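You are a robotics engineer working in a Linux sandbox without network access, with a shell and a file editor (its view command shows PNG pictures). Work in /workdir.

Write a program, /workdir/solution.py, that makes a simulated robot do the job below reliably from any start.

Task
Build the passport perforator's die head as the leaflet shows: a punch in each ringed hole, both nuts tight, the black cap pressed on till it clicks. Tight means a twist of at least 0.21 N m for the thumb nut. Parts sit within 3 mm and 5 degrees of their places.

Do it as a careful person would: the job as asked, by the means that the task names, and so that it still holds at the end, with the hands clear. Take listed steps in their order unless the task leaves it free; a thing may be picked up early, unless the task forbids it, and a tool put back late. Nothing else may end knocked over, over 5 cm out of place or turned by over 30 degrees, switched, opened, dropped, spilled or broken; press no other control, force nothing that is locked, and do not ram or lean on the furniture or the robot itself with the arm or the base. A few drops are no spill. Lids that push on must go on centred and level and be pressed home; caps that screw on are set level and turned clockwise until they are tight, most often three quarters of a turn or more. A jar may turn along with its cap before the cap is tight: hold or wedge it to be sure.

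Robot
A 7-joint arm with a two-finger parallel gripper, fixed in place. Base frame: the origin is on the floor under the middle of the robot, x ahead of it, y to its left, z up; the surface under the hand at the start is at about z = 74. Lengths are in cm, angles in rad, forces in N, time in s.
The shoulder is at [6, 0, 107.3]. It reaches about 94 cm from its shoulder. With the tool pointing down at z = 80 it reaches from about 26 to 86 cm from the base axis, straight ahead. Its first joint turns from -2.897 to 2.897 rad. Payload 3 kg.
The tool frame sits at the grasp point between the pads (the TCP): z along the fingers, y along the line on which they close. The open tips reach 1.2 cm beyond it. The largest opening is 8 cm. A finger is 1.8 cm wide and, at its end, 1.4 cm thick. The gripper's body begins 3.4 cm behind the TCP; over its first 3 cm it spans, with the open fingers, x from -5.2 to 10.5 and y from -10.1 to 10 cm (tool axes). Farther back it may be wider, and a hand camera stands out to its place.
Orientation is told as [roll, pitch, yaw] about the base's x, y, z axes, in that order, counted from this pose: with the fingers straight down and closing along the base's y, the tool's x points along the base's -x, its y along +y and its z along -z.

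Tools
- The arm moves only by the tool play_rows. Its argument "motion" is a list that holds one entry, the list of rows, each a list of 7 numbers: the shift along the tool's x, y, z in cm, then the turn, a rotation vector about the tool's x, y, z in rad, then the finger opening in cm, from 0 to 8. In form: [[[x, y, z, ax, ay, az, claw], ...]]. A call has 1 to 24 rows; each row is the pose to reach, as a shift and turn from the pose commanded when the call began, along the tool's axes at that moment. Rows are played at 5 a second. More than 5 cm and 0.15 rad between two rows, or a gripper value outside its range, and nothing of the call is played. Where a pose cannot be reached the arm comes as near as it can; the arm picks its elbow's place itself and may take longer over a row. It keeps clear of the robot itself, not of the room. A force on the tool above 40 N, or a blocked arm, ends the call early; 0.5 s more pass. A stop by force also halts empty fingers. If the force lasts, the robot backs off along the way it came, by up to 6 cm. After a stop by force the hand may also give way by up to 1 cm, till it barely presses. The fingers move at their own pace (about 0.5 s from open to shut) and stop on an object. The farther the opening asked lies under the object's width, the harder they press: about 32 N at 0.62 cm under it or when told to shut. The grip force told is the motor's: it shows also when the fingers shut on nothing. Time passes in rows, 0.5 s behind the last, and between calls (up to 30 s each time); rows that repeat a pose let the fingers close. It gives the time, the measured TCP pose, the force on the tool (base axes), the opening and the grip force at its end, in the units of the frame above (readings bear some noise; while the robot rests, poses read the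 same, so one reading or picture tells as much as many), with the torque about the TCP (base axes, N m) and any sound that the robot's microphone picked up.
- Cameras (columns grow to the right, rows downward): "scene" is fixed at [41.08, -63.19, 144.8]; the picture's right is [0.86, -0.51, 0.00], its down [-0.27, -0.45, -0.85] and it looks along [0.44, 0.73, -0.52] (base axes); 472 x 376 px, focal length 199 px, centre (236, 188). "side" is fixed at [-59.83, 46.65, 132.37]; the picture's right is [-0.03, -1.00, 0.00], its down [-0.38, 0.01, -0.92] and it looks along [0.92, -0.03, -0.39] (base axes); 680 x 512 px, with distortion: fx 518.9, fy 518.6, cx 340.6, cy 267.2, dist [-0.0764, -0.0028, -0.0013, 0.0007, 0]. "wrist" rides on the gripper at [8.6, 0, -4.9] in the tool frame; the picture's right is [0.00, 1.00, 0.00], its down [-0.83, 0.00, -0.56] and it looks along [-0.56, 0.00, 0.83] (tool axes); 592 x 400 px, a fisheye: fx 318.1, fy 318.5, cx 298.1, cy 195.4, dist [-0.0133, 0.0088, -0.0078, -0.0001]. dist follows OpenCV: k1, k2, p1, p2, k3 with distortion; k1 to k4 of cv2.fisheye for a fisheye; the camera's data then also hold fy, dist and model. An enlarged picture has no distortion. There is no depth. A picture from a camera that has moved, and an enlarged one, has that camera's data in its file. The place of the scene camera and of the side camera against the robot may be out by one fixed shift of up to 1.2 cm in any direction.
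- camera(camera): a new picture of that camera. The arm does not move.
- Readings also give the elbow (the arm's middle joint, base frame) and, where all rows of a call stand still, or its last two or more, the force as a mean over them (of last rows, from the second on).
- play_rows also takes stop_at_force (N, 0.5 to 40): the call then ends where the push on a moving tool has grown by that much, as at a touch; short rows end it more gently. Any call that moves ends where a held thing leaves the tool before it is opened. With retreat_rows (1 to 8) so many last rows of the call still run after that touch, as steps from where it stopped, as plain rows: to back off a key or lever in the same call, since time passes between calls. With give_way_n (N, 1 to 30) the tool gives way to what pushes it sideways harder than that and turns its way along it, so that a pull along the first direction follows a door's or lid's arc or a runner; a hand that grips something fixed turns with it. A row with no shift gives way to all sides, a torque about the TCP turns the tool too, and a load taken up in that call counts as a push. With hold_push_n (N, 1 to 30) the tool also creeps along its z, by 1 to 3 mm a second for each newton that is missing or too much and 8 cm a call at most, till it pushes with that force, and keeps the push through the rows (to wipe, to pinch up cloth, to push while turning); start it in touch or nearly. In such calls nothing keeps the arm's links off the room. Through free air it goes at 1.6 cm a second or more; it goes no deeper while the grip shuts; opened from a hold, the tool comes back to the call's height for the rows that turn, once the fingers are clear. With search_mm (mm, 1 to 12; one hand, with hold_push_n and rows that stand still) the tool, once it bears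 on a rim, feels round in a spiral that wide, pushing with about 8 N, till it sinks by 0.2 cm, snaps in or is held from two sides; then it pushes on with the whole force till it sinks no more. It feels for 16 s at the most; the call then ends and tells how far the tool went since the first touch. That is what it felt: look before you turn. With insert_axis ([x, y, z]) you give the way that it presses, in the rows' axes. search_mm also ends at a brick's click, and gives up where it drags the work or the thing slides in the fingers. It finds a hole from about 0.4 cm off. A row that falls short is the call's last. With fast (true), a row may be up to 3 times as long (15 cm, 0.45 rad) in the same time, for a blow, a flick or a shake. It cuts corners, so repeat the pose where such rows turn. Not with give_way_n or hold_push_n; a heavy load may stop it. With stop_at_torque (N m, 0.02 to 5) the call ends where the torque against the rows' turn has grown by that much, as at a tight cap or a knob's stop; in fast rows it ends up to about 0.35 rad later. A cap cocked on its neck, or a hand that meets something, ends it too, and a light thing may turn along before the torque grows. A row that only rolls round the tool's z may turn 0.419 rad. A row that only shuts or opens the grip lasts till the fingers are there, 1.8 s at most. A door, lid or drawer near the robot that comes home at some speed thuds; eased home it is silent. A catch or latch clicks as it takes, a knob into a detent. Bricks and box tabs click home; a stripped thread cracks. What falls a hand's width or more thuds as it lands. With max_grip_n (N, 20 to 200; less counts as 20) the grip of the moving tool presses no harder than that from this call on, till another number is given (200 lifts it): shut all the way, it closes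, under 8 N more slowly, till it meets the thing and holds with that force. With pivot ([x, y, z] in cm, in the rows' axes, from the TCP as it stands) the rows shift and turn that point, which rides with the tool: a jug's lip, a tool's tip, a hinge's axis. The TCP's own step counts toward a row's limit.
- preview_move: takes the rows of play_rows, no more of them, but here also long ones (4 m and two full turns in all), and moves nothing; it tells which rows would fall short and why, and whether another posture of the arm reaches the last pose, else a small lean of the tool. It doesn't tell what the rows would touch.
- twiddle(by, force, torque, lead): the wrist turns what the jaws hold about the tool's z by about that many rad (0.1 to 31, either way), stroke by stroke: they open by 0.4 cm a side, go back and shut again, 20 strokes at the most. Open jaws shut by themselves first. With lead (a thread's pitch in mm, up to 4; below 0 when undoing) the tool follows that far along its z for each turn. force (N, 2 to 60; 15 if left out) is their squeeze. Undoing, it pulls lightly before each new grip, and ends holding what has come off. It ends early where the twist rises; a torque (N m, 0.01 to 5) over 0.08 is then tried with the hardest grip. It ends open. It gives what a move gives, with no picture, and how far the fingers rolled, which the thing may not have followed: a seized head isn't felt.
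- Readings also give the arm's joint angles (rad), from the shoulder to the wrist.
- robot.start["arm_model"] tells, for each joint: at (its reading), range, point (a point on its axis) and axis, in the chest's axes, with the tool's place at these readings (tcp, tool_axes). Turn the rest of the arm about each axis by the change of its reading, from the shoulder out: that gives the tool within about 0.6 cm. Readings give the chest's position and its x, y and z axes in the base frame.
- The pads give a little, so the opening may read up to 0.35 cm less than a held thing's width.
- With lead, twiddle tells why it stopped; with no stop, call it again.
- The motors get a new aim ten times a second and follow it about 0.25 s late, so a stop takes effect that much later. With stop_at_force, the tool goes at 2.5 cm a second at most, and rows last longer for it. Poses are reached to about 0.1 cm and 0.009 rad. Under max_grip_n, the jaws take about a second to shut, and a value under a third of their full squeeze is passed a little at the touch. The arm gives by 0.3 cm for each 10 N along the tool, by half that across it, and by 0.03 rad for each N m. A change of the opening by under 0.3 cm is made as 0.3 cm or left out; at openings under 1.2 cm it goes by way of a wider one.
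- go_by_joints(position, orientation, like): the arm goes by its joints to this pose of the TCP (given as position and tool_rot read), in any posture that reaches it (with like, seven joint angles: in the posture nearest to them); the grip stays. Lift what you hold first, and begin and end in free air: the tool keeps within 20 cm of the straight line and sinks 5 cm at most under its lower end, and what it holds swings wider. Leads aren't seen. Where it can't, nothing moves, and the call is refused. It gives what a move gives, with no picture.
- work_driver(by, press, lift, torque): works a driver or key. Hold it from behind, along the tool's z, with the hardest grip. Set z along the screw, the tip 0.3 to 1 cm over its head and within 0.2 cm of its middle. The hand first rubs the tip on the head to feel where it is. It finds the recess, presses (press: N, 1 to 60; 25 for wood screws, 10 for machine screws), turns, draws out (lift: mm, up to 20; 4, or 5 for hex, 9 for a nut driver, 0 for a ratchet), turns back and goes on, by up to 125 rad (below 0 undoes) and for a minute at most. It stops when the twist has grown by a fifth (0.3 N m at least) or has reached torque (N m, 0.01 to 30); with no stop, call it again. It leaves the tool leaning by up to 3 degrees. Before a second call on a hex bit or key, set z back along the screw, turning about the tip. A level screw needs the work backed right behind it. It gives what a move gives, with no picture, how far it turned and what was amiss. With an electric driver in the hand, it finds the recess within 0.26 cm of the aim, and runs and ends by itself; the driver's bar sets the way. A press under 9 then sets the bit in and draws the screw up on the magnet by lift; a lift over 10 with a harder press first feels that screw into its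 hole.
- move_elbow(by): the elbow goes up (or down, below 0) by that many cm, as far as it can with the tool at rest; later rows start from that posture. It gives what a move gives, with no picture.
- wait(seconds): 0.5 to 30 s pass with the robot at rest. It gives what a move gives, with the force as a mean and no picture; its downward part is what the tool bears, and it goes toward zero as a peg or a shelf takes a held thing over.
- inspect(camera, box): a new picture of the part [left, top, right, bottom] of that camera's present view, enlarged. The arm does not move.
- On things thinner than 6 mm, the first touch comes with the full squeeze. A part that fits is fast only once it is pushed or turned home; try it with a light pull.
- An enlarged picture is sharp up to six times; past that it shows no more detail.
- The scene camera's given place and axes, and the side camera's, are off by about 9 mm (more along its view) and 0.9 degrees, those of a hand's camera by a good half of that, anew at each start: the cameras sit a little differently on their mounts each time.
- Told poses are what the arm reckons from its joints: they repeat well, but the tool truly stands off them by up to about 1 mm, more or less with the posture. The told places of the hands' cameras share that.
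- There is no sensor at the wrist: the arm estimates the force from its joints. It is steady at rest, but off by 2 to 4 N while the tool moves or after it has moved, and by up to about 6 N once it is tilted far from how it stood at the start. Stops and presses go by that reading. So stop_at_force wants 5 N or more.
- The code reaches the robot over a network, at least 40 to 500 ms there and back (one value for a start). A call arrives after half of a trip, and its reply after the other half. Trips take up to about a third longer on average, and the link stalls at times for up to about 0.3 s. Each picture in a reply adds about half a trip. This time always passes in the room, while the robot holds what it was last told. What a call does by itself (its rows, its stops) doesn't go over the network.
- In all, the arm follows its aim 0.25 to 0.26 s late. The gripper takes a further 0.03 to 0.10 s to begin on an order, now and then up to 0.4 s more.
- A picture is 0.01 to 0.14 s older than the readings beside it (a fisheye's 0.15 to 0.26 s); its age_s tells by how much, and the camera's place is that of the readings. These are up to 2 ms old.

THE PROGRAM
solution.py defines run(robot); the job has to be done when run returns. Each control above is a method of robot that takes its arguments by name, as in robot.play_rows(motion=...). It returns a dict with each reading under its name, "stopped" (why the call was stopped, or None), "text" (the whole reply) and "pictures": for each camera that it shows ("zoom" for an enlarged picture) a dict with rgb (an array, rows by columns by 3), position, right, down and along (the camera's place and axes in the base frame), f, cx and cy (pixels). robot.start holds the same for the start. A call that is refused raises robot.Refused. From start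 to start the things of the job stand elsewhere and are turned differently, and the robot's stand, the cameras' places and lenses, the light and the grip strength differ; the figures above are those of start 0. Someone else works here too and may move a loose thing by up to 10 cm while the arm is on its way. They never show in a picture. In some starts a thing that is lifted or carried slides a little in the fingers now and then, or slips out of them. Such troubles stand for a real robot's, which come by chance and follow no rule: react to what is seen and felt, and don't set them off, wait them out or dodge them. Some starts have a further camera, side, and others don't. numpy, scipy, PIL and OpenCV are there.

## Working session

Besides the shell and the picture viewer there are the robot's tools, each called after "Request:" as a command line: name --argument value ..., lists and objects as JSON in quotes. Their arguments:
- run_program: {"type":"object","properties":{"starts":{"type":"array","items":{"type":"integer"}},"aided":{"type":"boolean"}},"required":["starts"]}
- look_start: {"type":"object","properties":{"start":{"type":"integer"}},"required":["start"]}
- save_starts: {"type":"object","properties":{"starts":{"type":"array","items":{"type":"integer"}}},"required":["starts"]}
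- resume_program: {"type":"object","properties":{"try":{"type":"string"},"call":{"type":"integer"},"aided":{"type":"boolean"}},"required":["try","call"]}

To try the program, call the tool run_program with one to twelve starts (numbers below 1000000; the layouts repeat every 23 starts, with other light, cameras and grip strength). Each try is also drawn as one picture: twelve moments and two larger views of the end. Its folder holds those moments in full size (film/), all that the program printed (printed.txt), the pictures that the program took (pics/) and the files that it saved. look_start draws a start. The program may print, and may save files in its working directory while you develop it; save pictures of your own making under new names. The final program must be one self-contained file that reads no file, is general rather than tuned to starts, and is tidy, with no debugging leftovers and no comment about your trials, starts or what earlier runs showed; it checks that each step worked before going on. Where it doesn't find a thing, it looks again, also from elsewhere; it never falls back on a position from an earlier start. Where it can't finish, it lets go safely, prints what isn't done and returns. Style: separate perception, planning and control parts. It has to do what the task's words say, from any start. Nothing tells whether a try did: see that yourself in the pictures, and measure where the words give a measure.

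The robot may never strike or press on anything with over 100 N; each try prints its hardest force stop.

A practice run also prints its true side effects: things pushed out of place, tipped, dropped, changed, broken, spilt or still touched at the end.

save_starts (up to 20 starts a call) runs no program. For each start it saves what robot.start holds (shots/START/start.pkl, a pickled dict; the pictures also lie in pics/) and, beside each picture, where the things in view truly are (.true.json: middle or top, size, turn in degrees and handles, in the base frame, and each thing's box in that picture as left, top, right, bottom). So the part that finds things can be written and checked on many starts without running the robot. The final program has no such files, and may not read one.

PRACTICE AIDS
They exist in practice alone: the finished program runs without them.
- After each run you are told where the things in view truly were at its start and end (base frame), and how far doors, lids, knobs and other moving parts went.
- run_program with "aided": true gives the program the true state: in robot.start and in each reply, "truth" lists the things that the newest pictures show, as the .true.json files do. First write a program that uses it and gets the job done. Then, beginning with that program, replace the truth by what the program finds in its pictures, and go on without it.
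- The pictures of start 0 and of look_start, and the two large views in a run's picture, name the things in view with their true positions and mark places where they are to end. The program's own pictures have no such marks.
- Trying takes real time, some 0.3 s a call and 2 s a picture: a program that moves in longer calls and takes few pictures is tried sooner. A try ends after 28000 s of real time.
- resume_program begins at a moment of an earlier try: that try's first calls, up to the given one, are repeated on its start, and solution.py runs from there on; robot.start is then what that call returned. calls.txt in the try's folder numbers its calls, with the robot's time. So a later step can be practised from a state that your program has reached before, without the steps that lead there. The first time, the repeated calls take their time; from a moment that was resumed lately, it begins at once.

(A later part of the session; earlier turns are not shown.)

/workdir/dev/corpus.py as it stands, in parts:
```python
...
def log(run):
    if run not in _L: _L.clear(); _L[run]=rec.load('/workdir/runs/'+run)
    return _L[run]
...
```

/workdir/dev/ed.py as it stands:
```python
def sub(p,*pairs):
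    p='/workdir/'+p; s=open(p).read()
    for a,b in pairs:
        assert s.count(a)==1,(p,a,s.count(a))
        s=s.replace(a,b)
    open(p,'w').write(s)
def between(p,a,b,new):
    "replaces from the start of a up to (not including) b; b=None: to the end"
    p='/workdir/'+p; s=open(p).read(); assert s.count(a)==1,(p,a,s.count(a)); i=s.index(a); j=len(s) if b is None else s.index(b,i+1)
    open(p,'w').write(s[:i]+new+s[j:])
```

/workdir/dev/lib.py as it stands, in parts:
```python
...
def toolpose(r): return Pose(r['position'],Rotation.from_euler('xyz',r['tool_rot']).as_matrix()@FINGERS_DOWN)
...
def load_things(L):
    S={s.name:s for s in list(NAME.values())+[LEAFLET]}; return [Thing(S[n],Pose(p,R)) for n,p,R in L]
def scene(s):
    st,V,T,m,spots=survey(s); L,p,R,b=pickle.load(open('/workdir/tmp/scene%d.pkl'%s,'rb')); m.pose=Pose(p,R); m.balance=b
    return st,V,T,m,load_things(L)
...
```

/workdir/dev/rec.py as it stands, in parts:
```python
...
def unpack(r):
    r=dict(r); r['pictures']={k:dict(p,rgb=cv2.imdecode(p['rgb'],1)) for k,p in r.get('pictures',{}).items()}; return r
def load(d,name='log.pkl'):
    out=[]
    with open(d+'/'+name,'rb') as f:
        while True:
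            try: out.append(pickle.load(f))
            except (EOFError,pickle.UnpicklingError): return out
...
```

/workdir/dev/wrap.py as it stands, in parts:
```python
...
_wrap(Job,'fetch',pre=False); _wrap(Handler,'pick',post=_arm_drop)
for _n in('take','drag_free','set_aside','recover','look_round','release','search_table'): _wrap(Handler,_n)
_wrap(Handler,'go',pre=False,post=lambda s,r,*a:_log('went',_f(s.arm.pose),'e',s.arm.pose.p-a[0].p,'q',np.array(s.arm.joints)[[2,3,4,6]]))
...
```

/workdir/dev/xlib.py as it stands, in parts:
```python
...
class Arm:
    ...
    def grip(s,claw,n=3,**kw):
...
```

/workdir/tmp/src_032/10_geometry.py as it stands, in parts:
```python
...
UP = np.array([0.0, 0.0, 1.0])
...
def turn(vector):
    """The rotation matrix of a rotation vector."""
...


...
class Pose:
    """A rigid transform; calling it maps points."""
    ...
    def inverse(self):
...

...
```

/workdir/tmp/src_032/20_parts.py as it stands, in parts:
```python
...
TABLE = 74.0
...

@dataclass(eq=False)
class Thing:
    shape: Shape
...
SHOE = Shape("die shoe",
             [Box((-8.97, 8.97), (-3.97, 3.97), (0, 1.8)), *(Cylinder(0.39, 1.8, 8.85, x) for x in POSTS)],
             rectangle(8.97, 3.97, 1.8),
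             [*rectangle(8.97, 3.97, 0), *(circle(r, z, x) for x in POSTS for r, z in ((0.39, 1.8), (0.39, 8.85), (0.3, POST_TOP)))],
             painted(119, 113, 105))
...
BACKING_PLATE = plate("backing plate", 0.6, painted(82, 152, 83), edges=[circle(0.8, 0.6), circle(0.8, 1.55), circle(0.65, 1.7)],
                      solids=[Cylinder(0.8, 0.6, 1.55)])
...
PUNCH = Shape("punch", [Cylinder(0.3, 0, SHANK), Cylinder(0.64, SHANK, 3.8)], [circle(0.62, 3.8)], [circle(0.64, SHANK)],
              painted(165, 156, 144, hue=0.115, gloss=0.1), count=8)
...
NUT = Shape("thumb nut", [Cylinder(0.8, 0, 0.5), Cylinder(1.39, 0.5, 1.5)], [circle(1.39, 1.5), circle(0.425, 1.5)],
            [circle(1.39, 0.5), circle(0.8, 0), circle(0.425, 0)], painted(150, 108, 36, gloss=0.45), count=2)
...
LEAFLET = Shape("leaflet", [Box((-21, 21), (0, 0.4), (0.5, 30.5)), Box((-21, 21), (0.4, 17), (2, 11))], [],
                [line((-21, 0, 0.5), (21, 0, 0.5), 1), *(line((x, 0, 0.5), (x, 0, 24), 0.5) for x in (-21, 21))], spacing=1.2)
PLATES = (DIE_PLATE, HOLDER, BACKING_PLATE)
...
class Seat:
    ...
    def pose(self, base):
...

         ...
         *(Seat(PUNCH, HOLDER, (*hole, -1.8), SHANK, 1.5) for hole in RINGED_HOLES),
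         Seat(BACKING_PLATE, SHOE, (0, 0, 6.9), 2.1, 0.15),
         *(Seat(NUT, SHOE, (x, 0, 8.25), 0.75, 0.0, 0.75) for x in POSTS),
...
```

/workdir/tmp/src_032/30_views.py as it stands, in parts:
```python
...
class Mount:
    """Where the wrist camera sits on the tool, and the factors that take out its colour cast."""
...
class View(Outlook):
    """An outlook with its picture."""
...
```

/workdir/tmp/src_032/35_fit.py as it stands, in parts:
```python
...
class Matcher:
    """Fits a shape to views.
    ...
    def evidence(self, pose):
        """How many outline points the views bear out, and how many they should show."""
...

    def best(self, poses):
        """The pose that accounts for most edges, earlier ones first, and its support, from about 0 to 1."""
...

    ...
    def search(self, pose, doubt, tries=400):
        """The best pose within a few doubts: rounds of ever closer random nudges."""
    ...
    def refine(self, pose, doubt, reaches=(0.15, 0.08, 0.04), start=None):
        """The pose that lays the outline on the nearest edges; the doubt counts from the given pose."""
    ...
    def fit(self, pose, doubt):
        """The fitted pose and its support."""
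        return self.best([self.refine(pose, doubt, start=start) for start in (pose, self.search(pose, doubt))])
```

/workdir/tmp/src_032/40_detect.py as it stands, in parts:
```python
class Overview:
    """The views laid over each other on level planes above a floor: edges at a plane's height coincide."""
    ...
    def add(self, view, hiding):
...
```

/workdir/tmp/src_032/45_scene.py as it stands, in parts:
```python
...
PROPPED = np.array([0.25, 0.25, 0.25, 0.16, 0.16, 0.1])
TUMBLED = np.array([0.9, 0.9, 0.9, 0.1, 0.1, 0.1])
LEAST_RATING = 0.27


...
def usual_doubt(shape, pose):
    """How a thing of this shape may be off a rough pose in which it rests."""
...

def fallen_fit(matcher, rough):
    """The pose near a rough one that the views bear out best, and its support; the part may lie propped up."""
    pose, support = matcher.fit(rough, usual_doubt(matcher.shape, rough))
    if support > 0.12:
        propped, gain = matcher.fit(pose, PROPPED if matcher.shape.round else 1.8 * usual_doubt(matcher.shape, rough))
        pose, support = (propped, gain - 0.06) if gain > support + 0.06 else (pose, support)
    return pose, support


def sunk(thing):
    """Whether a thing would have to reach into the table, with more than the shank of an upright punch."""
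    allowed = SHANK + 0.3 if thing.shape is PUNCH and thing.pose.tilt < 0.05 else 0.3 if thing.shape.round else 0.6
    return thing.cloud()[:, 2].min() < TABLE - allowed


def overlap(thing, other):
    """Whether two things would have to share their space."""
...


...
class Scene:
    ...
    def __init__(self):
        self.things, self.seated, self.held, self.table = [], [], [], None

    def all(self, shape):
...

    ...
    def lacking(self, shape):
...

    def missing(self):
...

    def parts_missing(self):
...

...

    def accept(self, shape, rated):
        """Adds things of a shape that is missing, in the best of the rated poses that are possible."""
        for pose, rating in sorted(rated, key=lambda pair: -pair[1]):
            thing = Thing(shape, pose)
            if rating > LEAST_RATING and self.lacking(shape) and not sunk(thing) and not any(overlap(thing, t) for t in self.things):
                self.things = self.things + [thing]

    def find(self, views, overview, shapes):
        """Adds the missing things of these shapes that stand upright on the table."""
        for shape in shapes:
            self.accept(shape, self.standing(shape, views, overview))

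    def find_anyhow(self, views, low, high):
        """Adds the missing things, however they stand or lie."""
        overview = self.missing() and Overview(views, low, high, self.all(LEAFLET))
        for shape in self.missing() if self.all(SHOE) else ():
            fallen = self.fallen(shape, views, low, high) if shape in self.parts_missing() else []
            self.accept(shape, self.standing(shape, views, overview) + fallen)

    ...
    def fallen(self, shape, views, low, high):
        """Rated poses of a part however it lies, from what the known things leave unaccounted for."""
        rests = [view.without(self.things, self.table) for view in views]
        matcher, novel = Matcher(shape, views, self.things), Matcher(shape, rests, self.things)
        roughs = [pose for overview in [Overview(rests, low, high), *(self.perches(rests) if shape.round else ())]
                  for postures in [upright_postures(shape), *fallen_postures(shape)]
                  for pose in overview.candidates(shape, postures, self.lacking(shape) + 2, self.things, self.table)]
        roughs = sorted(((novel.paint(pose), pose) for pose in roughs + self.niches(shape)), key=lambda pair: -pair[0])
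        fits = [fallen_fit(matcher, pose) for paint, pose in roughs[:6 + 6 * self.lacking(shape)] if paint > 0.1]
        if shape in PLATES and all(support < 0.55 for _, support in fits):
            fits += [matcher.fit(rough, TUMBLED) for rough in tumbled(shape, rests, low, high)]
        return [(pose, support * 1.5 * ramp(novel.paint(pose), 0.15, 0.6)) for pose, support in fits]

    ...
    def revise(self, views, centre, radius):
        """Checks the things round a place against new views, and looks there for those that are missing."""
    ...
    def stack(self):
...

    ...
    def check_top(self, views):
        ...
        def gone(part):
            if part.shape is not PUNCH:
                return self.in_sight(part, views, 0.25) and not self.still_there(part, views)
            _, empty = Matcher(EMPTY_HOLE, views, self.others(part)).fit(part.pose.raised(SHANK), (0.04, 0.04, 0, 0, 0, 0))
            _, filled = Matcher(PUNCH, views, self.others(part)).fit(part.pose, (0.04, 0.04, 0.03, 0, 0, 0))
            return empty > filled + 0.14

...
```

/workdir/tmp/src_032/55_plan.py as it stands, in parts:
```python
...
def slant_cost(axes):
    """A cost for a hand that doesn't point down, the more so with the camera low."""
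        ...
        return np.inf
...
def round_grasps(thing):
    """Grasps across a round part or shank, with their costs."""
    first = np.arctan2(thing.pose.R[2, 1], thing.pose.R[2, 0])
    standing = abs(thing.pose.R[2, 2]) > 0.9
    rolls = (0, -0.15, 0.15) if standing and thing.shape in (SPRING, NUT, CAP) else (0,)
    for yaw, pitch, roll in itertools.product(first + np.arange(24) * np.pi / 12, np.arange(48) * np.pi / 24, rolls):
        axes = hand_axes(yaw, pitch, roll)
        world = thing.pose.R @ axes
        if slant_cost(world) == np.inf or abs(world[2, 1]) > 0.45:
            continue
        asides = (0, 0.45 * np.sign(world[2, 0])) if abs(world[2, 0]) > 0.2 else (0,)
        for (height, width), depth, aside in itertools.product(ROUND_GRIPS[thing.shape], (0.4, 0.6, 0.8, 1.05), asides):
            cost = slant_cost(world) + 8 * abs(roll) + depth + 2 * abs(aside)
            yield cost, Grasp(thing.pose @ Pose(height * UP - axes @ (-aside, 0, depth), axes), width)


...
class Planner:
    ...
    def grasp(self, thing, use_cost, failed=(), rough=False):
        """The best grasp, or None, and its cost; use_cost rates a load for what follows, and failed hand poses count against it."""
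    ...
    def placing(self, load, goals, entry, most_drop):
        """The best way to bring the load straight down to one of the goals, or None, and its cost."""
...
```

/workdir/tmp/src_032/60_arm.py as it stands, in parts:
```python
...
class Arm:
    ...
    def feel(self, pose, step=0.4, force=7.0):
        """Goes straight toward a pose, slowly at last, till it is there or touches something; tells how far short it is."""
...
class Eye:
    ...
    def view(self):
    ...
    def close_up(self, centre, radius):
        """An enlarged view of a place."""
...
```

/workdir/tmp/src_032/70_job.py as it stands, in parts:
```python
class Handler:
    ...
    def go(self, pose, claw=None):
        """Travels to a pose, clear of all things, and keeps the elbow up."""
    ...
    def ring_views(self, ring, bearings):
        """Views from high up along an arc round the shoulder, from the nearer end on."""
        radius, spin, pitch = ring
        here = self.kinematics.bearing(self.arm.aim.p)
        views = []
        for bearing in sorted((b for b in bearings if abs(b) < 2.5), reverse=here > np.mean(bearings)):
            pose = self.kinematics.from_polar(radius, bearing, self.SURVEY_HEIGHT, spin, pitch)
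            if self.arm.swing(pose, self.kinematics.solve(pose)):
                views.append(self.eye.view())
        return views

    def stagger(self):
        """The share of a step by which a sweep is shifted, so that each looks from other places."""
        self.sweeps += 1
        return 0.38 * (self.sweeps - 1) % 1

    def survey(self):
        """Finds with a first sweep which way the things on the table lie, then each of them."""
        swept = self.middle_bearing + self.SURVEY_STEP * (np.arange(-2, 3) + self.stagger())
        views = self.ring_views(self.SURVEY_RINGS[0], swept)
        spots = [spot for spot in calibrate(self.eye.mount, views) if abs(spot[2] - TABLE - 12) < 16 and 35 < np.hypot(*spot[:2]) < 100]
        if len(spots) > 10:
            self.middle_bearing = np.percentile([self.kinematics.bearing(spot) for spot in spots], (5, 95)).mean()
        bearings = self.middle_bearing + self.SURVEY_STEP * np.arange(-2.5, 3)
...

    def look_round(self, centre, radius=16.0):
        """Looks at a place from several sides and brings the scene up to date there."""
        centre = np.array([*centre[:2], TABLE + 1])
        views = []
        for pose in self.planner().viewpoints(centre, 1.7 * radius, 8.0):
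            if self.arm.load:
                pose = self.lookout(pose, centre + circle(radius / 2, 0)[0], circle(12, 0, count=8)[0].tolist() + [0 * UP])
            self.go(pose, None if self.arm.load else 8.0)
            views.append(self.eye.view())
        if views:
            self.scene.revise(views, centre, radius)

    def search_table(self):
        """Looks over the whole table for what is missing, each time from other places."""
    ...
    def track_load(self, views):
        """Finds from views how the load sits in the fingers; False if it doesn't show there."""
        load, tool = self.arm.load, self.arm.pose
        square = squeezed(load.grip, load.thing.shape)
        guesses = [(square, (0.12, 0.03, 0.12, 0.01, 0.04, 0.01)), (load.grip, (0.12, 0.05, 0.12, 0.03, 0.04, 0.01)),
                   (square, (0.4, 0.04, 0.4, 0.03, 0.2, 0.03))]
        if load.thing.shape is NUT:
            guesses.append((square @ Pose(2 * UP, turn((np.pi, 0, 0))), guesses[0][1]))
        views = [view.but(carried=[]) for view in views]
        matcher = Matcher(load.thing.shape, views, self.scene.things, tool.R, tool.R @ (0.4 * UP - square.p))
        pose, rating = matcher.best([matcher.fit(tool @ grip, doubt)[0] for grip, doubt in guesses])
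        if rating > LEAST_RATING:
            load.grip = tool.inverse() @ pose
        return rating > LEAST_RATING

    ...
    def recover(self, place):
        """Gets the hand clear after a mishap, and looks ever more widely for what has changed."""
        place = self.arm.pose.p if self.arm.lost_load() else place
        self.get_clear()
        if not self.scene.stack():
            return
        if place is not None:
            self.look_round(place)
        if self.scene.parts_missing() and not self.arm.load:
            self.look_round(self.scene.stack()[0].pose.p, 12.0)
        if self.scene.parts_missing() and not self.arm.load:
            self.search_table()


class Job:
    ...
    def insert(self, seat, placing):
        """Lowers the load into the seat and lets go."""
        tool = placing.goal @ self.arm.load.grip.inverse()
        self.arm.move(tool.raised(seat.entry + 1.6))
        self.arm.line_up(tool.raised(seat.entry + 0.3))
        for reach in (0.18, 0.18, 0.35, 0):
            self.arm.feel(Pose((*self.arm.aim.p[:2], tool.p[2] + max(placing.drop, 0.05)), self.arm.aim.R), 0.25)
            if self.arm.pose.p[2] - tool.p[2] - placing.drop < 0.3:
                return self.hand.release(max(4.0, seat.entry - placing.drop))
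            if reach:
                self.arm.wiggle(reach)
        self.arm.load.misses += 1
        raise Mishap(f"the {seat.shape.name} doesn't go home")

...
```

```bash
cd /workdir && cat dev/lib.py dev/corpus.py tmp/c1.py tmp/c8.py tmp/c10.py tmp/c11.py tmp/h1.py dev/ed.py
```

```text
"dev: the program's modules plus helpers"
import sys,glob,time,pickle; sys.path.insert(0,'/workdir/dev')
from data import *
for _f in sorted(glob.glob('/workdir/src/[1-9]*.py')): exec(compile(open(_f).read(),_f,'exec'))
np.set_printoptions(precision=3,suppress=True,linewidth=200)
def toolpose(r): return Pose(r['position'],Rotation.from_euler('xyz',r['tool_rot']).as_matrix()@FINGERS_DOWN)
def survey(s,cal=True):
    st,S,T=shots(rundir(s)); m=Mount(toolpose(st),st['pictures']['wrist']); V=[View(p,toolpose(r),r['finger_gap'],m) for p,r in S]; spots=None
    if cal:
        f='/workdir/tmp/cal%d.pkl'%s
        try: p,R,spots=pickle.load(open(f,'rb')); m.pose=Pose(p,R)
        except FileNotFoundError: spots=calibrate(m,V[:24]); pickle.dump((m.pose.p,m.pose.R,spots),open(f,'wb'))
    return st,V,T,m,spots
NAME={'die shoe':SHOE,'die plate':DIE_PLATE,'punch holder':HOLDER,'backing plate':BACKING_PLATE,'die punch':PUNCH,'urethane spring':SPRING,'thumb nut':NUT,'strike cap':CAP,'punch block':BLOCK,'die plate rest':REST}
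def err(t,T):
    mid=t.pose(UP*(4.5 if t.shape is SHOE else t.shape.height/2)); c=[mid-x['centre'] for x in T if NAME.get(x['name']) is t.shape]
    return min(c,key=np.linalg.norm) if c else None
def dump_things(L): return [(t.shape.name,t.pose.p,t.pose.R) for t in L]
def load_things(L):
    S={s.name:s for s in list(NAME.values())+[LEAFLET]}; return [Thing(S[n],Pose(p,R)) for n,p,R in L]
def scene(s):
    st,V,T,m,spots=survey(s); L,p,R,b=pickle.load(open('/workdir/tmp/scene%d.pkl'%s,'rb')); m.pose=Pose(p,R); m.balance=b
    return st,V,T,m,load_things(L)
def draw(view,things,scale=2,box=None,col=(255,0,255)):
    im=cv2.resize(view.rgb,None,fx=scale,fy=scale,interpolation=cv2.INTER_CUBIC)
    for t in things:
        S=Sighting(view,t.shape,t.pose,[o for o in things if o is not t])
        for u in (S.pixels+.5)*scale-.5: cv2.circle(im,(int(u[0]*16),int(u[1]*16)),12,col,-1,cv2.LINE_AA,4)
    if box is not None:
        c,h=box; u=((view.pixels(np.array(c,float))+.5)*scale).astype(int); h=int(h*scale); im=cv2.copyMakeBorder(im,h,h,h,h,cv2.BORDER_CONSTANT)[max(0,u[1]):u[1]+2*h,max(0,u[0]):u[0]+2*h]
    return Image.fromarray(im)
def best_view(V,c):
    c=np.array(c,float); return min((v for v in V if v.lens.covers(v.pixels(c),60) and v.shows(c[None])[0]),key=lambda v:np.linalg.norm(v.camera.p-c))
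"revise states of earlier tries as offline cases"
from lib import *
_L={}
def log(run):
    if run not in _L: _L.clear(); _L[run]=rec.load('/workdir/runs/'+run)
    return _L[run]
def states(run,kind='revise'): return [s for s in rec.load('/workdir/runs/'+run,'states.pkl') if s['kind']==kind]
def rebuild(run,S):
    L=log(run); m=Mount(toolpose(L[0][2]),rec.unpack(L[1][2])['pictures']['wrist']); m.pose=Pose(*S['mount'][:2]); m.balance=S['mount'][2]
    sc=Scene(); sc.things=load_things(S['things']); sc.seated=[sc.things[i] for i in S['seated']]; sc.table=TableTop.__new__(TableTop); vars(sc.table).update(S['table'])
    if 'cloud' not in S['table']:
        g=np.stack(np.meshgrid(*[np.arange(a,b,.4) for a,b in zip(sc.table.low,sc.table.high)]),-1).reshape(-1,2); g=g[(g@sc.table.outline[:,:2].T+sc.table.outline[:,2]).max(1)<0]; g=np.vstack([g[ConvexHull(g).vertices],g[::11]]); sc.table.cloud=np.c_[g,np.full(len(g),TABLE)]
    load=None
    if S['load']: t,p,R,w=S['load']; load=Load(load_things([t])[0],Pose(p,R),w); sc.held=[load.thing]
    V=[]; T=[]
    for c in S.get('views',[]):
        last=[r for n,kw,r,t in L[:c] if 'position' in r][-1]; V.append(View(list(rec.unpack(L[c][2])['pictures'].values())[0],toolpose(last),last['finger_gap'],m,load))
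        for x in L[c][2].get('truth') or []:
            if not any(y['name']==x['name'] and np.linalg.norm(np.subtract(y['centre'],x['centre']))<.3 for y in T): T.append(x)
    return sc,V,T,m
def unknown(sc,T):
    "true things that the scene doesn't have"
    return [x for x in T if x['name'] in NAME and NAME[x['name']] is not SHOE and not any(np.linalg.norm(t.middle-x['centre'])<.6 for t in sc.all(NAME[x['name']]))]
import sys; sys.path.insert(0,'/workdir/dev')
import lib
from corpus import *
G={}; _ac=Scene.accept
def ac(self,shape,rated):
    for p,r in rated: t=Thing(shape,p); e=err(t,G['T']); G['out'].append((shape.name,r,e is not None and np.linalg.norm(e)<.45,t))
    _ac(self,shape,rated)
Scene.accept=ac
for run in sys.argv[1:]:
    seen=set()
    for S in states(run):
        if len(S['views'])>6: continue
        sc,V,T,m=rebuild(run,S); known=[t for t in sc.things if t.pose.tilt<1 or t.shape is LEAFLET or err(t,T) is None or np.linalg.norm(err(t,T))<.5]
        sc.things=[t for t in known if not(t.shape is PUNCH and t.pose.tilt>1)]
        U=unknown(sc,T); key=tuple(np.round([x['centre'] for x in U]).ravel())+tuple(np.round(S['centre']/5))
        if not sc.parts_missing() or key in seen: continue
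        seen.add(key); G.update(T=T,out=[]); old=list(sc.things); t0=time.time(); sc.revise(V,S['centre'],S['radius']); o=sorted(G['out'],key=lambda x:-x[1])
        new=[t for t in sc.things if t not in old]
        print(run[4:],S['n'],'truth',*['%s/%d d%.0f'%(x['name'][-6:],x['tilt'],np.linalg.norm((x['centre']-S['centre'])[:2])) for x in U],'| T',*['%.2f'%x[1] for x in o if x[2]][:3],'| F',*['%.2f z%.1f'%(x[1],x[3].middle[2]-74) for x in o if not x[2]][:2],'| new',*['%.2f'%np.linalg.norm(err(t,T)) if err(t,T) is not None else t.shape.name for t in new],'%.0fs'%(time.time()-t0),flush=True)
"revise at given states: RUN:n"
import sys; sys.path.insert(0,'/workdir/dev')
from corpus import *
G={}; _ac=Scene.accept
def ac(self,shape,rated):
    G['out']+=[(r,Thing(shape,p)) for p,r in rated]; _ac(self,shape,rated)
Scene.accept=ac
for a in sys.argv[1:]:
    run,n=a.split(':'); S=next(s for s in states(run) if s['n']==int(n)); sc,V,T,m=rebuild(run,S); G['out']=[]; old=list(sc.things); t0=time.time(); sc.revise(V,S['centre'],S['radius'])
    f=lambda t:'%s t%.1f z%.1f e%s'%(t.shape.name,t.pose.tilt,t.middle[2]-74,'?' if err(t,T) is None else '%.1f'%np.linalg.norm(err(t,T)))
    print(a,'%.0fs'%(time.time()-t0),'new',[f(t) for t in sc.things if t not in old],'missing',[s.name for s in sc.missing()],'| top',['%.2f %s'%(r,f(t)) for r,t in sorted(G['out'],key=lambda x:-x[0])[:5]])
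"why a fallen part isn't found: RUN:n"
import sys; sys.path.insert(0,'/workdir/dev')
from corpus import *
ims=[]
for a in sys.argv[1:]:
    run,n=a.split(':'); S=next(s for s in states(run) if s['n']==int(n)); sc,V,T,m=rebuild(run,S); sc.track_stack(V)
    x=unknown(sc,T)[0]; c=np.array(x['centre']); sh=NAME[x['name']]; print(a,x['name'],c,x['tilt'],'things near',[(t.shape.name,t.middle.round(1).tolist()) for t in sc.things if np.linalg.norm(t.middle-c)<6])
    W=[v.without(sc.things,sc.table) for v in V]; M=Matcher(sh,V,sc.things); N=Matcher(sh,W,sc.things)
    mid=np.clip(S['centre'][:2],sc.table.low,sc.table.high); low,high=np.maximum(mid-S['radius']-14,sc.table.low),np.minimum(mid+S['radius']+14,sc.table.high)
    R=[p for O in [Overview(W,low,high),*sc.perches(W)] for P in [upright_postures(sh),*fallen_postures(sh)] for p in O.candidates(sh,P,sc.lacking(sh)+2,sc.things,sc.table)]
    R=sorted(((N.paint(p),p) for p in R),key=lambda x:-x[0]); print(' roughs',len(R),'top paints',[round(float(r[0]),2) for r in R[:14]])
    for k,(pa,p) in enumerate(R):
        if np.linalg.norm((Thing(sh,p).middle-c)[:2])<1.3:
            q,s=fallen_fit(M,p); t=Thing(sh,q); print('  rank',k,'paint %.2f tilt %.2f'%(pa,p.tilt),Thing(sh,p).middle-c,'-> sup %.2f paint %.2f'%(s,N.paint(q)),t.middle-c,'t%.2f'%q.tilt,'sunk',sunk(t),'overlap',[o.shape.name for o in sc.things if overlap(t,o)],'ev',np.round(M.evidence(q)))
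    K=sorted(range(len(V)),key=lambda k:np.linalg.norm(V[k].camera.p-c)+99*(not V[k].shows(c[None])[0]))[:4]
    ims+=[draw(V[k],[],2,(c,45)) for k in K]+[draw(W[k],[],2,(c,45)) for k in K]
mont(ims,'/workdir/tmp/a.png',8,1)
import sys; sys.path.insert(0,'/workdir/dev')
from corpus import *
run,n='034_start34',162
S=next(s for s in states(run) if s['n']==int(n)); sc,V,T,m=rebuild(run,S); sc.track_stack(V); x=unknown(sc,T)[0]; c=np.array(x['centre']); print(x)
W=[v.without(sc.things,sc.table) for v in V]; M=Matcher(PUNCH,V,sc.things); N=Matcher(PUNCH,W,sc.things)
P=[resting(PUNCH,np.pi/2-.12,y).shifted((*c[:2],74)) for y in np.arange(72)*np.pi/36]; s=[M.best([p])[1] for p in P]; k=int(np.argmax(s)); print(k*5,np.round([s[(k+j)%72] for j in range(-4,5)],2))
q=M.refine(P[k],usual_doubt(PUNCH,P[k])); print(M.best([q])[1],N.paint(q),Thing(PUNCH,q).middle-c)
O=Overview(W,c[:2]-20,c[:2]+20); ims=[]
for G in fallen_postures(PUNCH):
  for p in O.candidates(PUNCH,G,3,sc.things,sc.table):
    if np.linalg.norm(Thing(PUNCH,p).middle-c)<.5:
        d=usual_doubt(PUNCH,p); a=M.refine(p,d); b=M.search(p,d); f=M.fit(p,d); g=fallen_fit(M,p)
        print('dyaw %.2f'%wrap(p.yaw-q.yaw),'paint %.2f'%N.paint(p),*['%s %.2f %s %.2f|'%(nm,M.best([z])[1],Thing(PUNCH,z).middle-c,wrap(z.yaw-q.yaw)) for nm,z in (('rough',p),('ref',a),('search',b),('fit',f[0]))])
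        if N.paint(p)>.5: ims+=[draw(v,[Thing(PUNCH,f[0])],4,(c,28)) for v in V]
ims+=[draw(v,[Thing(PUNCH,q)],4,(c,28)) for v in V]
mont(ims,'/workdir/tmp/a.png',4,1)
"hole check at a call: RUN n"
import sys; sys.path.insert(0,'/workdir/dev')
from corpus import *
run,n=sys.argv[1],int(sys.argv[2]); d='/workdir/runs/'+run
F=[f for f in rec.load(d,'fits.pkl') if f['n']==n and f['shape']=='stack'][-1]; st=[s for s in rec.load(d,'states.pkl') if s['n']<=n][-1]
Ld=[f for f in rec.load(d,'fits.pkl') if f['n']==n and f['caller']=='track_load']; print(len(Ld),[f['caller'] for f in rec.load(d,'fits.pkl') if f['n']==n])
sc,V,T,m=rebuild(run,{**st,'views':F['views']})
held=min((x for x in T if x['name']=='die punch'),key=lambda x:np.linalg.norm(x['centre']-V[0].tool.p)); hp=Pose(np.array(held['centre'])-1.9*UP)
for v in V: v.carried=[Thing(PUNCH,hp)]
sc.track_stack(V,sc.all(HOLDER)[0])
for p in sc.top():
    a=Matcher(EMPTY_HOLE,V,sc.others(p)); b=Matcher(PUNCH,V,sc.others(p))
    print(p.pose.p,'%.2f %.2f'%(a.fit(p.pose.raised(SHANK),(.04,.04,0,0,0,0))[1],b.fit(p.pose,(.04,.04,.03,0,0,0))[1]),[(round(s.share,2),len(s.points)) for s in a.sightings(p.pose.raised(SHANK))],[(round(s.share,2),len(s.points)) for s in b.sightings(p.pose)])
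mont([draw(v,sc.top(),1.5 if k==0 else 1) for k,v in enumerate(V)],'/workdir/tmp/a.png',2,1)
def sub(p,*pairs):
    p='/workdir/'+p; s=open(p).read()
    for a,b in pairs:
        assert s.count(a)==1,(p,a,s.count(a))
        s=s.replace(a,b)
    open(p,'w').write(s)
def between(p,a,b,new):
    "replaces from the start of a up to (not including) b; b=None: to the end"
    p='/workdir/'+p; s=open(p).read(); assert s.count(a)==1,(p,a,s.count(a)); i=s.index(a); j=len(s) if b is None else s.index(b,i+1)
    open(p,'w').write(s[:i]+new+s[j:])
```

```bash
cd /workdir && export OMP_NUM_THREADS=1 OPENBLAS_NUM_THREADS=1; cat > tmp/u1.py <<'E'
"upright against turned-over evidence in logged punch fits"
import sys; sys.path.insert(0,'/workdir/dev')
from corpus import *
def turned(pose): return pose@Pose(6.6*UP,turn((np.pi,0,0)))
for run in sys.argv[1:]:
    L=log(run); out={'locate':[],'track_load':[]}; seen=set()
    for f in rec.load('/workdir/runs/'+run,'fits.pkl'):
        if f['shape']!='punch' or f['caller'] not in out or (f['n'],f['caller']) in seen: continue
        seen.add((f['n'],f['caller']))
        m=Mount(toolpose(L[0][2]),rec.unpack(L[1][2])['pictures']['wrist']); m.pose=Pose(*f['mount'][:2]); m.balance=f['mount'][2]; V=[]
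        for c in f['views']:
            last=[r for n,kw,r,t in L[:c] if 'position' in r][-1]; V.append(View(list(rec.unpack(L[c][2])['pictures'].values())[0],toolpose(last),last['finger_gap'],m))
        M=Matcher(PUNCH,V,load_things(f['others'])); p=Pose(*f['pose']); a,b=M.evidence(p),M.evidence(turned(p))
        out[f['caller']].append((((b[0]-.3*b[1])-(a[0]-.3*a[1]))/max(a[1],b[1]),f['n'],a[0]/a[1],b[0]/b[1]))
    print(run,*[k+' %d: '%len(v)+' '.join('%.2f@%d(%.2f/%.2f)'%x for x in sorted(v,reverse=True)[:3]) for k,v in out.items()],sep=' | ',flush=True)
E
python tmp/u1.py 034_start9 034_start34 032_start4{0,1,2,3,4,5,6,7,8,9} 030_start3{0,1,2,3,8} 2>&1 | cut -c1-250
```

```text
034_start9 | locate 18: 0.26@313(0.43/0.64) 0.17@298(0.28/0.46) -0.16@260(0.48/0.26) | track_load 8: 0.24@305(0.29/0.62) -0.30@167(0.56/0.20) -0.34@219(0.56/0.12)
034_start34 | locate 20: -0.15@127(0.42/0.23) -0.18@258(0.45/0.23) -0.19@275(0.51/0.23) | track_load 9: -0.13@397(0.32/0.17) -0.40@235(0.56/-0.01) -0.42@219(0.68/0.20)
032_start40 | locate 16: -0.14@144(0.43/0.26) -0.18@178(0.42/0.21) -0.20@162(0.52/0.22) | track_load 8: -0.38@171(0.66/0.26) -0.38@203(0.67/0.26) -0.39@115(0.65/0.20)
032_start41 | locate 16: -0.15@189(0.42/0.24) -0.16@140(0.53/0.27) -0.17@123(0.50/0.24) | track_load 8: -0.26@116(0.60/0.36) -0.29@198(0.57/0.26) -0.30@231(0.58/0.25)
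032_start42 | locate 16: -0.15@125(0.46/0.24) -0.17@209(0.42/0.21) -0.18@173(0.40/0.18) | track_load 8: -0.34@150(0.57/0.17) -0.39@182(0.66/0.24) -0.41@116(0.61/0.08)
032_start43 | locate 16: -0.18@143(0.37/0.16) -0.18@197(0.51/0.23) -0.21@165(0.53/0.25) | track_load 8: -0.34@134(0.66/0.35) -0.35@240(0.64/0.27) -0.39@118(0.56/0.00)
032_start44 | locate 16: -0.18@179(0.55/0.26) -0.18@145(0.40/0.18) -0.19@195(0.50/0.23) | track_load 8: -0.40@170(0.60/0.07) -0.41@154(0.62/0.12) -0.44@121(0.63/0.06)
032_start45 | locate 16: -0.16@141(0.50/0.25) -0.22@125(0.60/0.30) -0.22@161(0.48/0.20) | track_load 8: -0.26@188(0.48/0.10) -0.36@154(0.61/0.20) -0.39@170(0.64/0.16)
032_start46 | locate 17: -0.11@171(0.56/0.33) -0.15@221(0.54/0.29) -0.16@154(0.37/0.19) | track_load 8: -0.34@214(0.59/0.19) -0.34@196(0.56/0.11) -0.35@247(0.59/0.17)
032_start47 | locate 16: -0.12@153(0.49/0.28) -0.15@235(0.53/0.27) -0.16@171(0.46/0.25) | track_load 8: -0.39@212(0.56/0.04) -0.39@180(0.56/0.02) -0.40@130(0.62/0.13)
032_start48 | locate 16: -0.12@149(0.40/0.26) -0.15@132(0.46/0.25) -0.17@165(0.50/0.24) | track_load 8: -0.37@191(0.61/0.18) -0.39@174(0.66/0.23) -0.40@125(0.69/0.28)
032_start49 | locate 16: -0.17@209(0.40/0.20) -0.18@155(0.47/0.21) -0.18@123(0.62/0.30) | track_load 8: -0.30@116(0.55/0.25) -0.38@148(0.65/0.24) -0.43@132(0.68/0.18)
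030_start30 | locate 16: -0.16@128(0.64/0.32) -0.18@211(0.45/0.23) -0.18@249(0.47/0.23) | track_load 8: -0.32@121(0.59/0.26) -0.35@241(0.68/0.41) -0.35@153(0.65/0.31)
030_start31 | locate 16: -0.13@160(0.39/0.22) -0.17@176(0.53/0.26) -0.17@225(0.50/0.27) | track_load 8: -0.36@125(0.48/-0.03) -0.37@151(0.60/0.17) -0.42@185(0.63/0.13)
030_start32 | locate 16: -0.17@220(0.48/0.25) -0.19@202(0.52/0.23) -0.20@236(0.43/0.17) | track_load 8: -0.36@163(0.57/0.06) -0.40@278(0.63/0.12) -0.42@211(0.63/0.07)
030_start33 | locate 16: -0.13@154(0.40/0.23) -0.17@191(0.54/0.26) -0.18@255(0.54/0.25) | track_load 8: -0.28@184(0.52/0.15) -0.32@232(0.60/0.26) -0.36@130(0.54/0.13)
030_start38 | locate 17: -0.14@142(0.58/0.31) -0.15@193(0.52/0.31) -0.15@292(0.44/0.25) | track_load 8: -0.38@169(0.57/0.07) -0.40@117(0.58/0.03) -0.41@186(0.58/0.00)
```

```bash
cd /workdir && export OMP_NUM_THREADS=1 OPENBLAS_NUM_THREADS=1; cp -r src tmp/src_034 && python - <<'E'
import sys; sys.path.insert(0,'dev')
from ed import *
sub('src/20_parts.py',
('''@dataclass(eq=False)
class Seat:''','''def turned_over(pose, shape):
    """The pose of a punch or nut that is the other way up, with its wide end in the same place."""
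    return pose @ Pose((shape.solids[1].bottom + shape.solids[1].top) * UP, turn((np.pi, 0, 0)))


@dataclass(eq=False)
class Seat:'''),
('Seat(BACKING_PLATE, SHOE, (0, 0, 6.9), 2.1, 0.15)','Seat(BACKING_PLATE, SHOE, (0, 0, 6.9), 2.1, 0.0)'))
sub('src/35_fit.py',
('''        """The fitted pose and its support."""
        return self.best([self.refine(pose, doubt, start=start) for start in (pose, self.search(pose, doubt))])''',
'''        """The fitted pose and its support; a punch may turn out to have its shank at the other end."""
        poses = [self.refine(pose, doubt, start=start) for start in (pose, self.search(pose, doubt))]
        return self.best(poses + [turned_over(fitted, PUNCH) for fitted in poses if self.shape is PUNCH])'''))
between('src/45_scene.py','def fallen_fit(','def sunk(','''def fallen_fits(matcher, rough):
    """Poses near a rough one that the views bear out, each with its support; the part may lie propped up."""
    doubt = usual_doubt(matcher.shape, rough)
    pose, support = matcher.fit(rough, doubt)
    fits = [(pose, support), matcher.best([matcher.refine(rough, doubt)])]
    if support > 0.12:
        propped, gain = matcher.fit(pose, PROPPED if matcher.shape.round else 1.8 * doubt)
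        fits.append((propped, gain - 0.06))
    return fits


''')
sub('src/45_scene.py',
('fits = [fallen_fit(matcher, pose) for paint, pose in roughs[:6 + 6 * self.lacking(shape)] if paint > 0.1]',
 'fits = [fit for paint, pose in roughs[:6 + 6 * self.lacking(shape)] if paint > 0.1 for fit in fallen_fits(matcher, pose)]'),
('return empty > filled + 0.14','return empty > max(filled, 0.1) + 0.14'))
sub('src/55_plan.py',
('cost = slant_cost(world) + 8 * abs(roll) + depth + 2 * abs(aside)','cost = slant_cost(world) + 8 * abs(roll) + depth + 2 * abs(aside) + 4 * (thing.shape in PLATES)'),
('"""Grasps across a round part or shank, with their costs."""','"""Grasps across a round part, with their costs; a plate is taken by its shank only at need."""'))
sub('src/70_job.py',
('guesses.append((square @ Pose(2 * UP, turn((np.pi, 0, 0))), guesses[0][1]))','guesses.append((turned_over(square, NUT), guesses[0][1]))'),
('''        """Lowers the load into the seat and lets go."""
        tool = placing.goal @ self.arm.load.grip.inverse()
''','''        """Lowers the load into the seat and lets go; a plate first comes to rest there, if the fingers reach that far."""
        tool = placing.goal @ self.arm.load.grip.inverse()
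        lowest = tool.p[2] + (placing.drop or (0.05 if seat.shape.round else -0.12))
'''),
('self.arm.feel(Pose((*self.arm.aim.p[:2], tool.p[2] + max(placing.drop, 0.05)), self.arm.aim.R), 0.25)','self.arm.feel(Pose((*self.arm.aim.p[:2], lowest), self.arm.aim.R), 0.25)'))
E
cat tmp/p1.py; sed -i 's/fallen_fit(M,p)/max(fallen_fits(M,p),key=lambda f:f[1])/' tmp/c10.py tmp/c11.py
(python tmp/c8.py 034_start34:162 034_start34:172 034_start34:210 034_start34:302 034_start34:340 034_start9:295 030_start38:257 2>&1 | cut -c1-330) & (python tmp/p1.py $(seq 0 22) 2>&1 | cut -c1-260); wait
```

```text
"nominal plan of all steps on the saved scenes"
import sys; sys.path.insert(0,'/workdir/dev')
from lib import *
class Tab:
    def __init__(s,K): s.h=ConvexHull(np.vstack([t.cloud()[:,:2] for t in K])).equations
    def inset(s,p): return -(p[:,:2]@s.h[:,:2].T+s.h[:,2]).max()
only=[a for a in sys.argv[1:] if not a.isdigit()]
for s in [int(a) for a in sys.argv[1:] if a.isdigit()]:
    st,V,T,m,K=scene(s); k=Kinematics(st); fixed=[]; here=k.from_polar(60,k.bearing(K[0].pose.p),104,-3,.4); out=[]; t0=time.time()
    for seat in SEATS:
        base=next(t for t in K if t.shape is seat.base); parts=sorted([t for t in K if t.shape is seat.shape and t not in fixed],key=lambda p:-k.polar(p.pose)[0])
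        if seat.shape is CAP:
            for t in fixed:
                if t.shape is NUT: t.pose=t.pose.raised(-.75)
        th=parts[0]
        if not only or seat.shape.name[:3] in only:
            t1=time.time()
            for th in parts:
                P=Planner(k,[t for t in K if t is not th],here)
                g,c=P.grasp(th,lambda L:P.placing(L,alike(seat.pose(base),seat.shape,12),seat.entry,seat.drop)[1])
                if g: break
            if g is None: out.append('%s:NOGRASP'%seat.shape.name)
            else:
                raw=g.tool.inverse()@th.pose; L=Load(th,raw,g.width); r1=P.route(g.tool.raised(6),g.width+1); P.start=g.tool.raised(6)
                pl,c2=P.placing(L,alike(seat.pose(base),seat.shape),seat.entry,seat.drop); here=(pl.goal@L.grip.inverse()).raised(seat.entry+1.6); r2=P.route(here,g.width,L)
                if only or c>4 or not r1 or not r2 or raw.angle(L.grip)>.05 or th.pose.tilt>.05 or time.time()-t1>8: out.append('%s c%.1f tilt%.2f sq%.2f p%.2f d%.2f %.0fs%s%s'%(seat.shape.name,c,th.pose.tilt,raw.angle(squeezed(raw,th.shape)),hand_angles(here.R)[1],pl.drop,time.time()-t1,'' if r1 else ' NOROUTE1','' if r2 else ' NOROUTE2'))
        th.pose=seat.pose(base); fixed.append(th)
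    print(s,'%.0fs'%(time.time()-t0),*out,sep=' | ',flush=True)
034_start34:162 10s new ['punch t1.5 z0.5 e0.1'] missing [] | top ['0.38 punch t1.5 z0.5 e0.1', '0.24 punch t0.0 z-0.9 e2.0', '0.24 punch t0.0 z-0.9 e2.0', '0.22 punch t3.1 z1.9 e1.9', '0.22 punch t3.1 z1.9 e1.9']
034_start34:172 9s new [] missing ['punch'] | top ['0.14 punch t0.0 z-0.9 e2.1', '0.14 punch t0.0 z-0.9 e2.1', '0.13 punch t1.5 z0.5 e0.3', '0.12 punch t0.1 z-1.2 e2.3', '0.12 punch t0.1 z-1.2 e2.3']
034_start34:210 28s new [] missing ['punch'] | top ['0.23 punch t1.5 z0.5 e0.1', '0.22 punch t1.5 z0.5 e0.1', '0.18 punch t1.4 z0.7 e0.2', '0.10 punch t0.0 z-0.9 e1.9', '0.08 punch t0.0 z-0.9 e1.8']
034_start34:302 10s new [] missing ['punch'] | top ['0.13 punch t0.0 z-0.9 e2.1', '0.11 punch t1.5 z0.5 e0.2', '0.10 punch t0.1 z-1.0 e2.0', '0.09 punch t1.5 z0.5 e1.1', '0.04 punch t0.0 z1.9 e7.4']
034_start34:340 29s new [] missing ['punch'] | top ['0.26 punch t1.5 z0.5 e0.1', '0.24 punch t1.5 z0.5 e0.2', '0.23 punch t0.0 z-0.9 e1.8', '0.17 punch t1.5 z0.5 e0.2', '0.17 punch t0.1 z-0.9 e1.9']
034_start9:295 11s new ['punch t0.0 z-0.9 e2.8'] missing [] | top ['0.78 punch t0.0 z-0.9 e2.8', '0.51 punch t3.1 z1.9 e0.1', '0.51 punch t3.1 z1.9 e0.1', '0.48 punch t3.1 z1.9 e0.2', '0.41 punch t0.1 z0.1 e28.8']
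030_start38:257 26s new ['punch t0.0 z-0.9 e?'] missing [] | top ['0.57 punch t0.0 z-0.9 e?', '0.57 punch t0.0 z-0.9 e?', '0.54 punch t0.0 z-0.9 e?', '0.49 punch t0.1 z-0.8 e?', '0.49 punch t0.1 z-0.8 e?']
Still running in the background as job /tmp/bash_jobs.1000/24b2a9902bb3 (pid 13950).
```

```bash
cd /workdir; J=/tmp/bash_jobs.1000/24b2a9902bb3; cat $J/rc 2>/dev/null; tail -n +30 $J/stdout | cut -c1-260; diff -r tmp/src_034 src | grep -c '^[<>]'; ps aux | grep 'tmp/p1' | head -3
```

```text
0
034_start34:172 9s new [] missing ['punch'] | top ['0.14 punch t0.0 z-0.9 e2.1', '0.14 punch t0.0 z-0.9 e2.1', '0.13 punch t1.5 z0.5 e0.3', '0.12 punch t0.1 z-1.2 e2.3', '0.12 punch t0.1 z-1.2 e2.3']
034_start34:210 28s new [] missing ['punch'] | top ['0.23 punch t1.5 z0.5 e0.1', '0.22 punch t1.5 z0.5 e0.1', '0.18 punch t1.4 z0.7 e0.2', '0.10 punch t0.0 z-0.9 e1.9', '0.08 punch t0.0 z-0.9 e1.8']
034_start34:302 10s new [] missing ['punch'] | top ['0.13 punch t0.0 z-0.9 e2.1', '0.11 punch t1.5 z0.5 e0.2', '0.10 punch t0.1 z-1.0 e2.0', '0.09 punch t1.5 z0.5 e1.1', '0.04 punch t0.0 z1.9 e7.4']
034_start34:340 29s new [] missing ['punch'] | top ['0.26 punch t1.5 z0.5 e0.1', '0.24 punch t1.5 z0.5 e0.2', '0.23 punch t0.0 z-0.9 e1.8', '0.17 punch t1.5 z0.5 e0.2', '0.17 punch t0.1 z-0.9 e1.9']
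034_start9:295 11s new ['punch t0.0 z-0.9 e2.8'] missing [] | top ['0.78 punch t0.0 z-0.9 e2.8', '0.51 punch t3.1 z1.9 e0.1', '0.51 punch t3.1 z1.9 e0.1', '0.48 punch t3.1 z1.9 e0.2', '0.41 punch t0.1 z0.1 e28.8']
030_start38:257 26s new ['punch t0.0 z-0.9 e?'] missing [] | top ['0.57 punch t0.0 z-0.9 e?', '0.57 punch t0.0 z-0.9 e?', '0.54 punch t0.0 z-0.9 e?', '0.49 punch t0.1 z-0.8 e?', '0.49 punch t0.1 z-0.8 e?']
0 | 43s | punch holder c1.0 tilt0.20 sq0.00 p-0.00 d0.00 0s | punch c3.5 tilt0.00 sq0.00 p0.39 d0.60 8s | backing plate c7.3 tilt0.13 sq0.00 p0.39 d0.00 19s
1 | 42s | die plate c5.0 tilt0.29 sq0.19 p0.00 d1.50 16s | punch c3.1 tilt0.00 sq0.00 p0.39 d1.20 10s
2 | 21s | die plate c2.9 tilt0.11 sq0.00 p0.00 d0.45 8s
3 | 35s | die plate c2.0 tilt0.28 sq0.00 p-0.00 d0.45 1s | punch c4.5 tilt0.00 sq0.00 p0.52 d1.20 7s | backing plate c5.9 tilt0.01 sq0.00 p0.13 d0.00 10s
4 | 17s
5 | 26s | backing plate c5.3 tilt0.11 sq0.00 p-0.00 d0.00 1s
6 | 39s | die plate c6.1 tilt0.27 sq0.22 p-0.00 d1.50 11s | spring c3.6 tilt0.00 sq0.00 p0.39 d1.50 15s | backing plate c4.0 tilt0.18 sq0.05 p0.45 d0.00 3s
7 | 26s | die plate c2.1 tilt0.15 sq0.00 p0.00 d0.45 2s | punch c3.8 tilt0.00 sq0.00 p0.52 d1.20 10s | backing plate c1.5 tilt0.12 sq0.00 p0.00 d0.00 0s
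8 | 28s | die plate:NOGRASP | punch c6.8 tilt0.00 sq0.00 p-0.65 d0.90 5s | backing plate c1.7 tilt0.14 sq0.00 p0.00 d0.00 0s
9 | 31s | die plate:NOGRASP | spring c3.1 tilt0.00 sq0.00 p0.39 d1.50 9s | backing plate c4.3 tilt0.01 sq0.00 p0.00 d0.00 0s
10 | 23s | backing plate c6.0 tilt0.03 sq0.00 p0.13 d0.00 3s
11 | 20s | backing plate c2.6 tilt0.11 sq0.00 p0.00 d0.00 2s | cap c8.5 tilt0.00 sq0.00 p0.65 d0.00 2s
12 | 46s | die plate c3.0 tilt0.15 sq0.00 p-0.00 d0.45 9s | punch c2.6 tilt0.00 sq0.00 p0.26 d0.90 10s | backing plate c8.8 tilt0.28 sq0.00 p0.65 d0.00 11s
13 | 35s | die plate c3.4 tilt0.28 sq0.05 p0.00 d0.60 13s
14 | 36s | die plate c2.5 tilt0.13 sq0.00 p-0.00 d0.45 3s | punch c4.8 tilt0.00 sq0.00 p-0.39 d0.45 4s | backing plate c9.0 tilt0.03 sq0.00 p0.52 d0.00 6s
15 | 18s | backing plate c1.3 tilt0.22 sq0.00 p0.00 d0.00 0s
16 | 20s | backing plate c2.2 tilt0.13 sq0.00 p0.15 d0.00 1s
17 | 19s | die plate c2.7 tilt0.16 sq0.00 p-0.00 d0.30 4s | backing plate c1.8 tilt0.13 sq0.00 p-0.00 d0.00 0s
18 | 23s
19 | 33s | backing plate c6.9 tilt0.13 sq0.00 p0.60 d0.00 12s
20 | 26s | backing plate c5.0 tilt0.01 sq0.00 p0.00 d0.00 1s | thumb nut c4.1 tilt0.00 sq0.00 p0.52 d0.00 9s
21 | 23s | die plate c7.2 tilt0.29 sq0.19 p-0.00 d1.50 4s
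22 | 42s | die plate c5.0 tilt0.27 sq0.16 p-0.00 d1.35 14s | punch c3.3 tilt0.00 sq0.00 p0.39 d1.20 10s | backing plate c2.0 tilt0.23 sq0.00 p-0.00 d0.00 1s
41
agent    14096  0.0  0.0   4320  2656 ?        S    14:11   0:00 grep tmp/p1
```

```bash
cd /workdir && export OMP_NUM_THREADS=1 OPENBLAS_NUM_THREADS=1; python - <<'E'
import sys; sys.path.insert(0,'dev')
from ed import *
between('src/45_scene.py','    def accept(self','    def find(self','''    def accept(self, shape, rated):
        """Adds things of a shape that is missing, in the best possible of the rated poses; a doubtful one becomes a hint."""
        for pose, rating in sorted(rated, key=lambda pair: -pair[1]):
            thing = Thing(shape, pose)
            if rating > HINT_RATING and self.lacking(shape) and not sunk(thing) and not any(overlap(thing, t) for t in self.things):
                if rating < LEAST_RATING:
                    self.hints[shape] = thing.middle
                    return
                self.things = self.things + [thing]

''')
sub('src/45_scene.py',
('LEAST_RATING = 0.27\n','LEAST_RATING, HINT_RATING = 0.27, 0.09\n'),
('self.things, self.seated, self.held, self.table = [], [], [], None','self.things, self.seated, self.held, self.hints, self.table = [], [], [], {}, None'),
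('''        overview = self.missing() and Overview(views, low, high, self.all(LEAFLET))
''','''        self.hints = {}
        overview = self.missing() and Overview(views, low, high, self.all(LEAFLET))
'''))
sub('src/70_job.py',
('''    def look_round(self, centre, radius=16.0):
        """Looks at a place from several sides and brings the scene up to date there."""
        centre = np.array([*centre[:2], TABLE + 1])
        views = []
''','''    def look_round(self, place, radius=16.0, closely=False):
        """Looks at a place from several sides and brings the scene up to date there."""
        centre = np.array([*place[:2], TABLE + 1])
        views = []
'''),
('''            views.append(self.eye.view())
        if views:
            self.scene.revise(views, centre, radius)
''','''            views.append(self.eye.view())
            if closely:
                views.append(self.eye.close_up(place, 4.5))
        if views:
            self.scene.revise(views, centre, radius)

    def look_at_stack(self):
        self.look_round(self.scene.stack()[0].pose.p, 12.0)

    def follow_hint(self):
        """Looks closely at a place where a missing part may have shown, if there is one."""
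        hinted = [shape for shape in self.scene.parts_missing() if shape in self.scene.hints]
        if hinted:
            self.look_round(self.scene.hints.pop(hinted[0]), 12.0, closely=True)
'''),
('''        if self.scene.parts_missing() and not self.arm.load:
            self.look_round(self.scene.stack()[0].pose.p, 12.0)
        if self.scene.parts_missing() and not self.arm.load:
            self.search_table()
''','''        for look in (self.follow_hint, self.look_at_stack, self.follow_hint, self.search_table, self.follow_hint):
            if self.scene.parts_missing() and not self.arm.load:
                look()
'''))
E
sed -i "s/for _n in('take','drag_free','set_aside','recover','look_round','release','search_table')/for _n in('take','drag_free','set_aside','recover','look_round','release','search_table','follow_hint')/" dev/wrap.py
echo '{"stop":14,"drop":{"punch":0.3},"range":[0,1.2],"most":2,"34":{"drop":{"punch":0.6},"most":4}}' > dev/cfg.json; dev/build.sh dev; cat dev/sum.sh
```

```text
2427 lines
#!/bin/bash
# sum.sh prefix [width]: the notable lines of each try
for r in /workdir/runs/$1*; do echo "== $(basename $r) $(tail -n2 $r/printed.txt | cut -c1-110 | tr '\n' ' ')"; grep -E "MISHAP|DROP|EMPTY|make_room|revised|truth \[|set_aside|search_table|find_stack" $r/trace.txt | grep -v "on purpose" | sed -e 's/  */ /g' -e 's/\[ /[/g' -e 's/ \]/]/g' -e 's/ | missing \[\]//' -e 's/revised: gone | //' -e 's/^ *\([0-9]*\) [0-9.]* /\1 /' | cut -c1-${2:-170} | head -n ${3:-14}; done
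```

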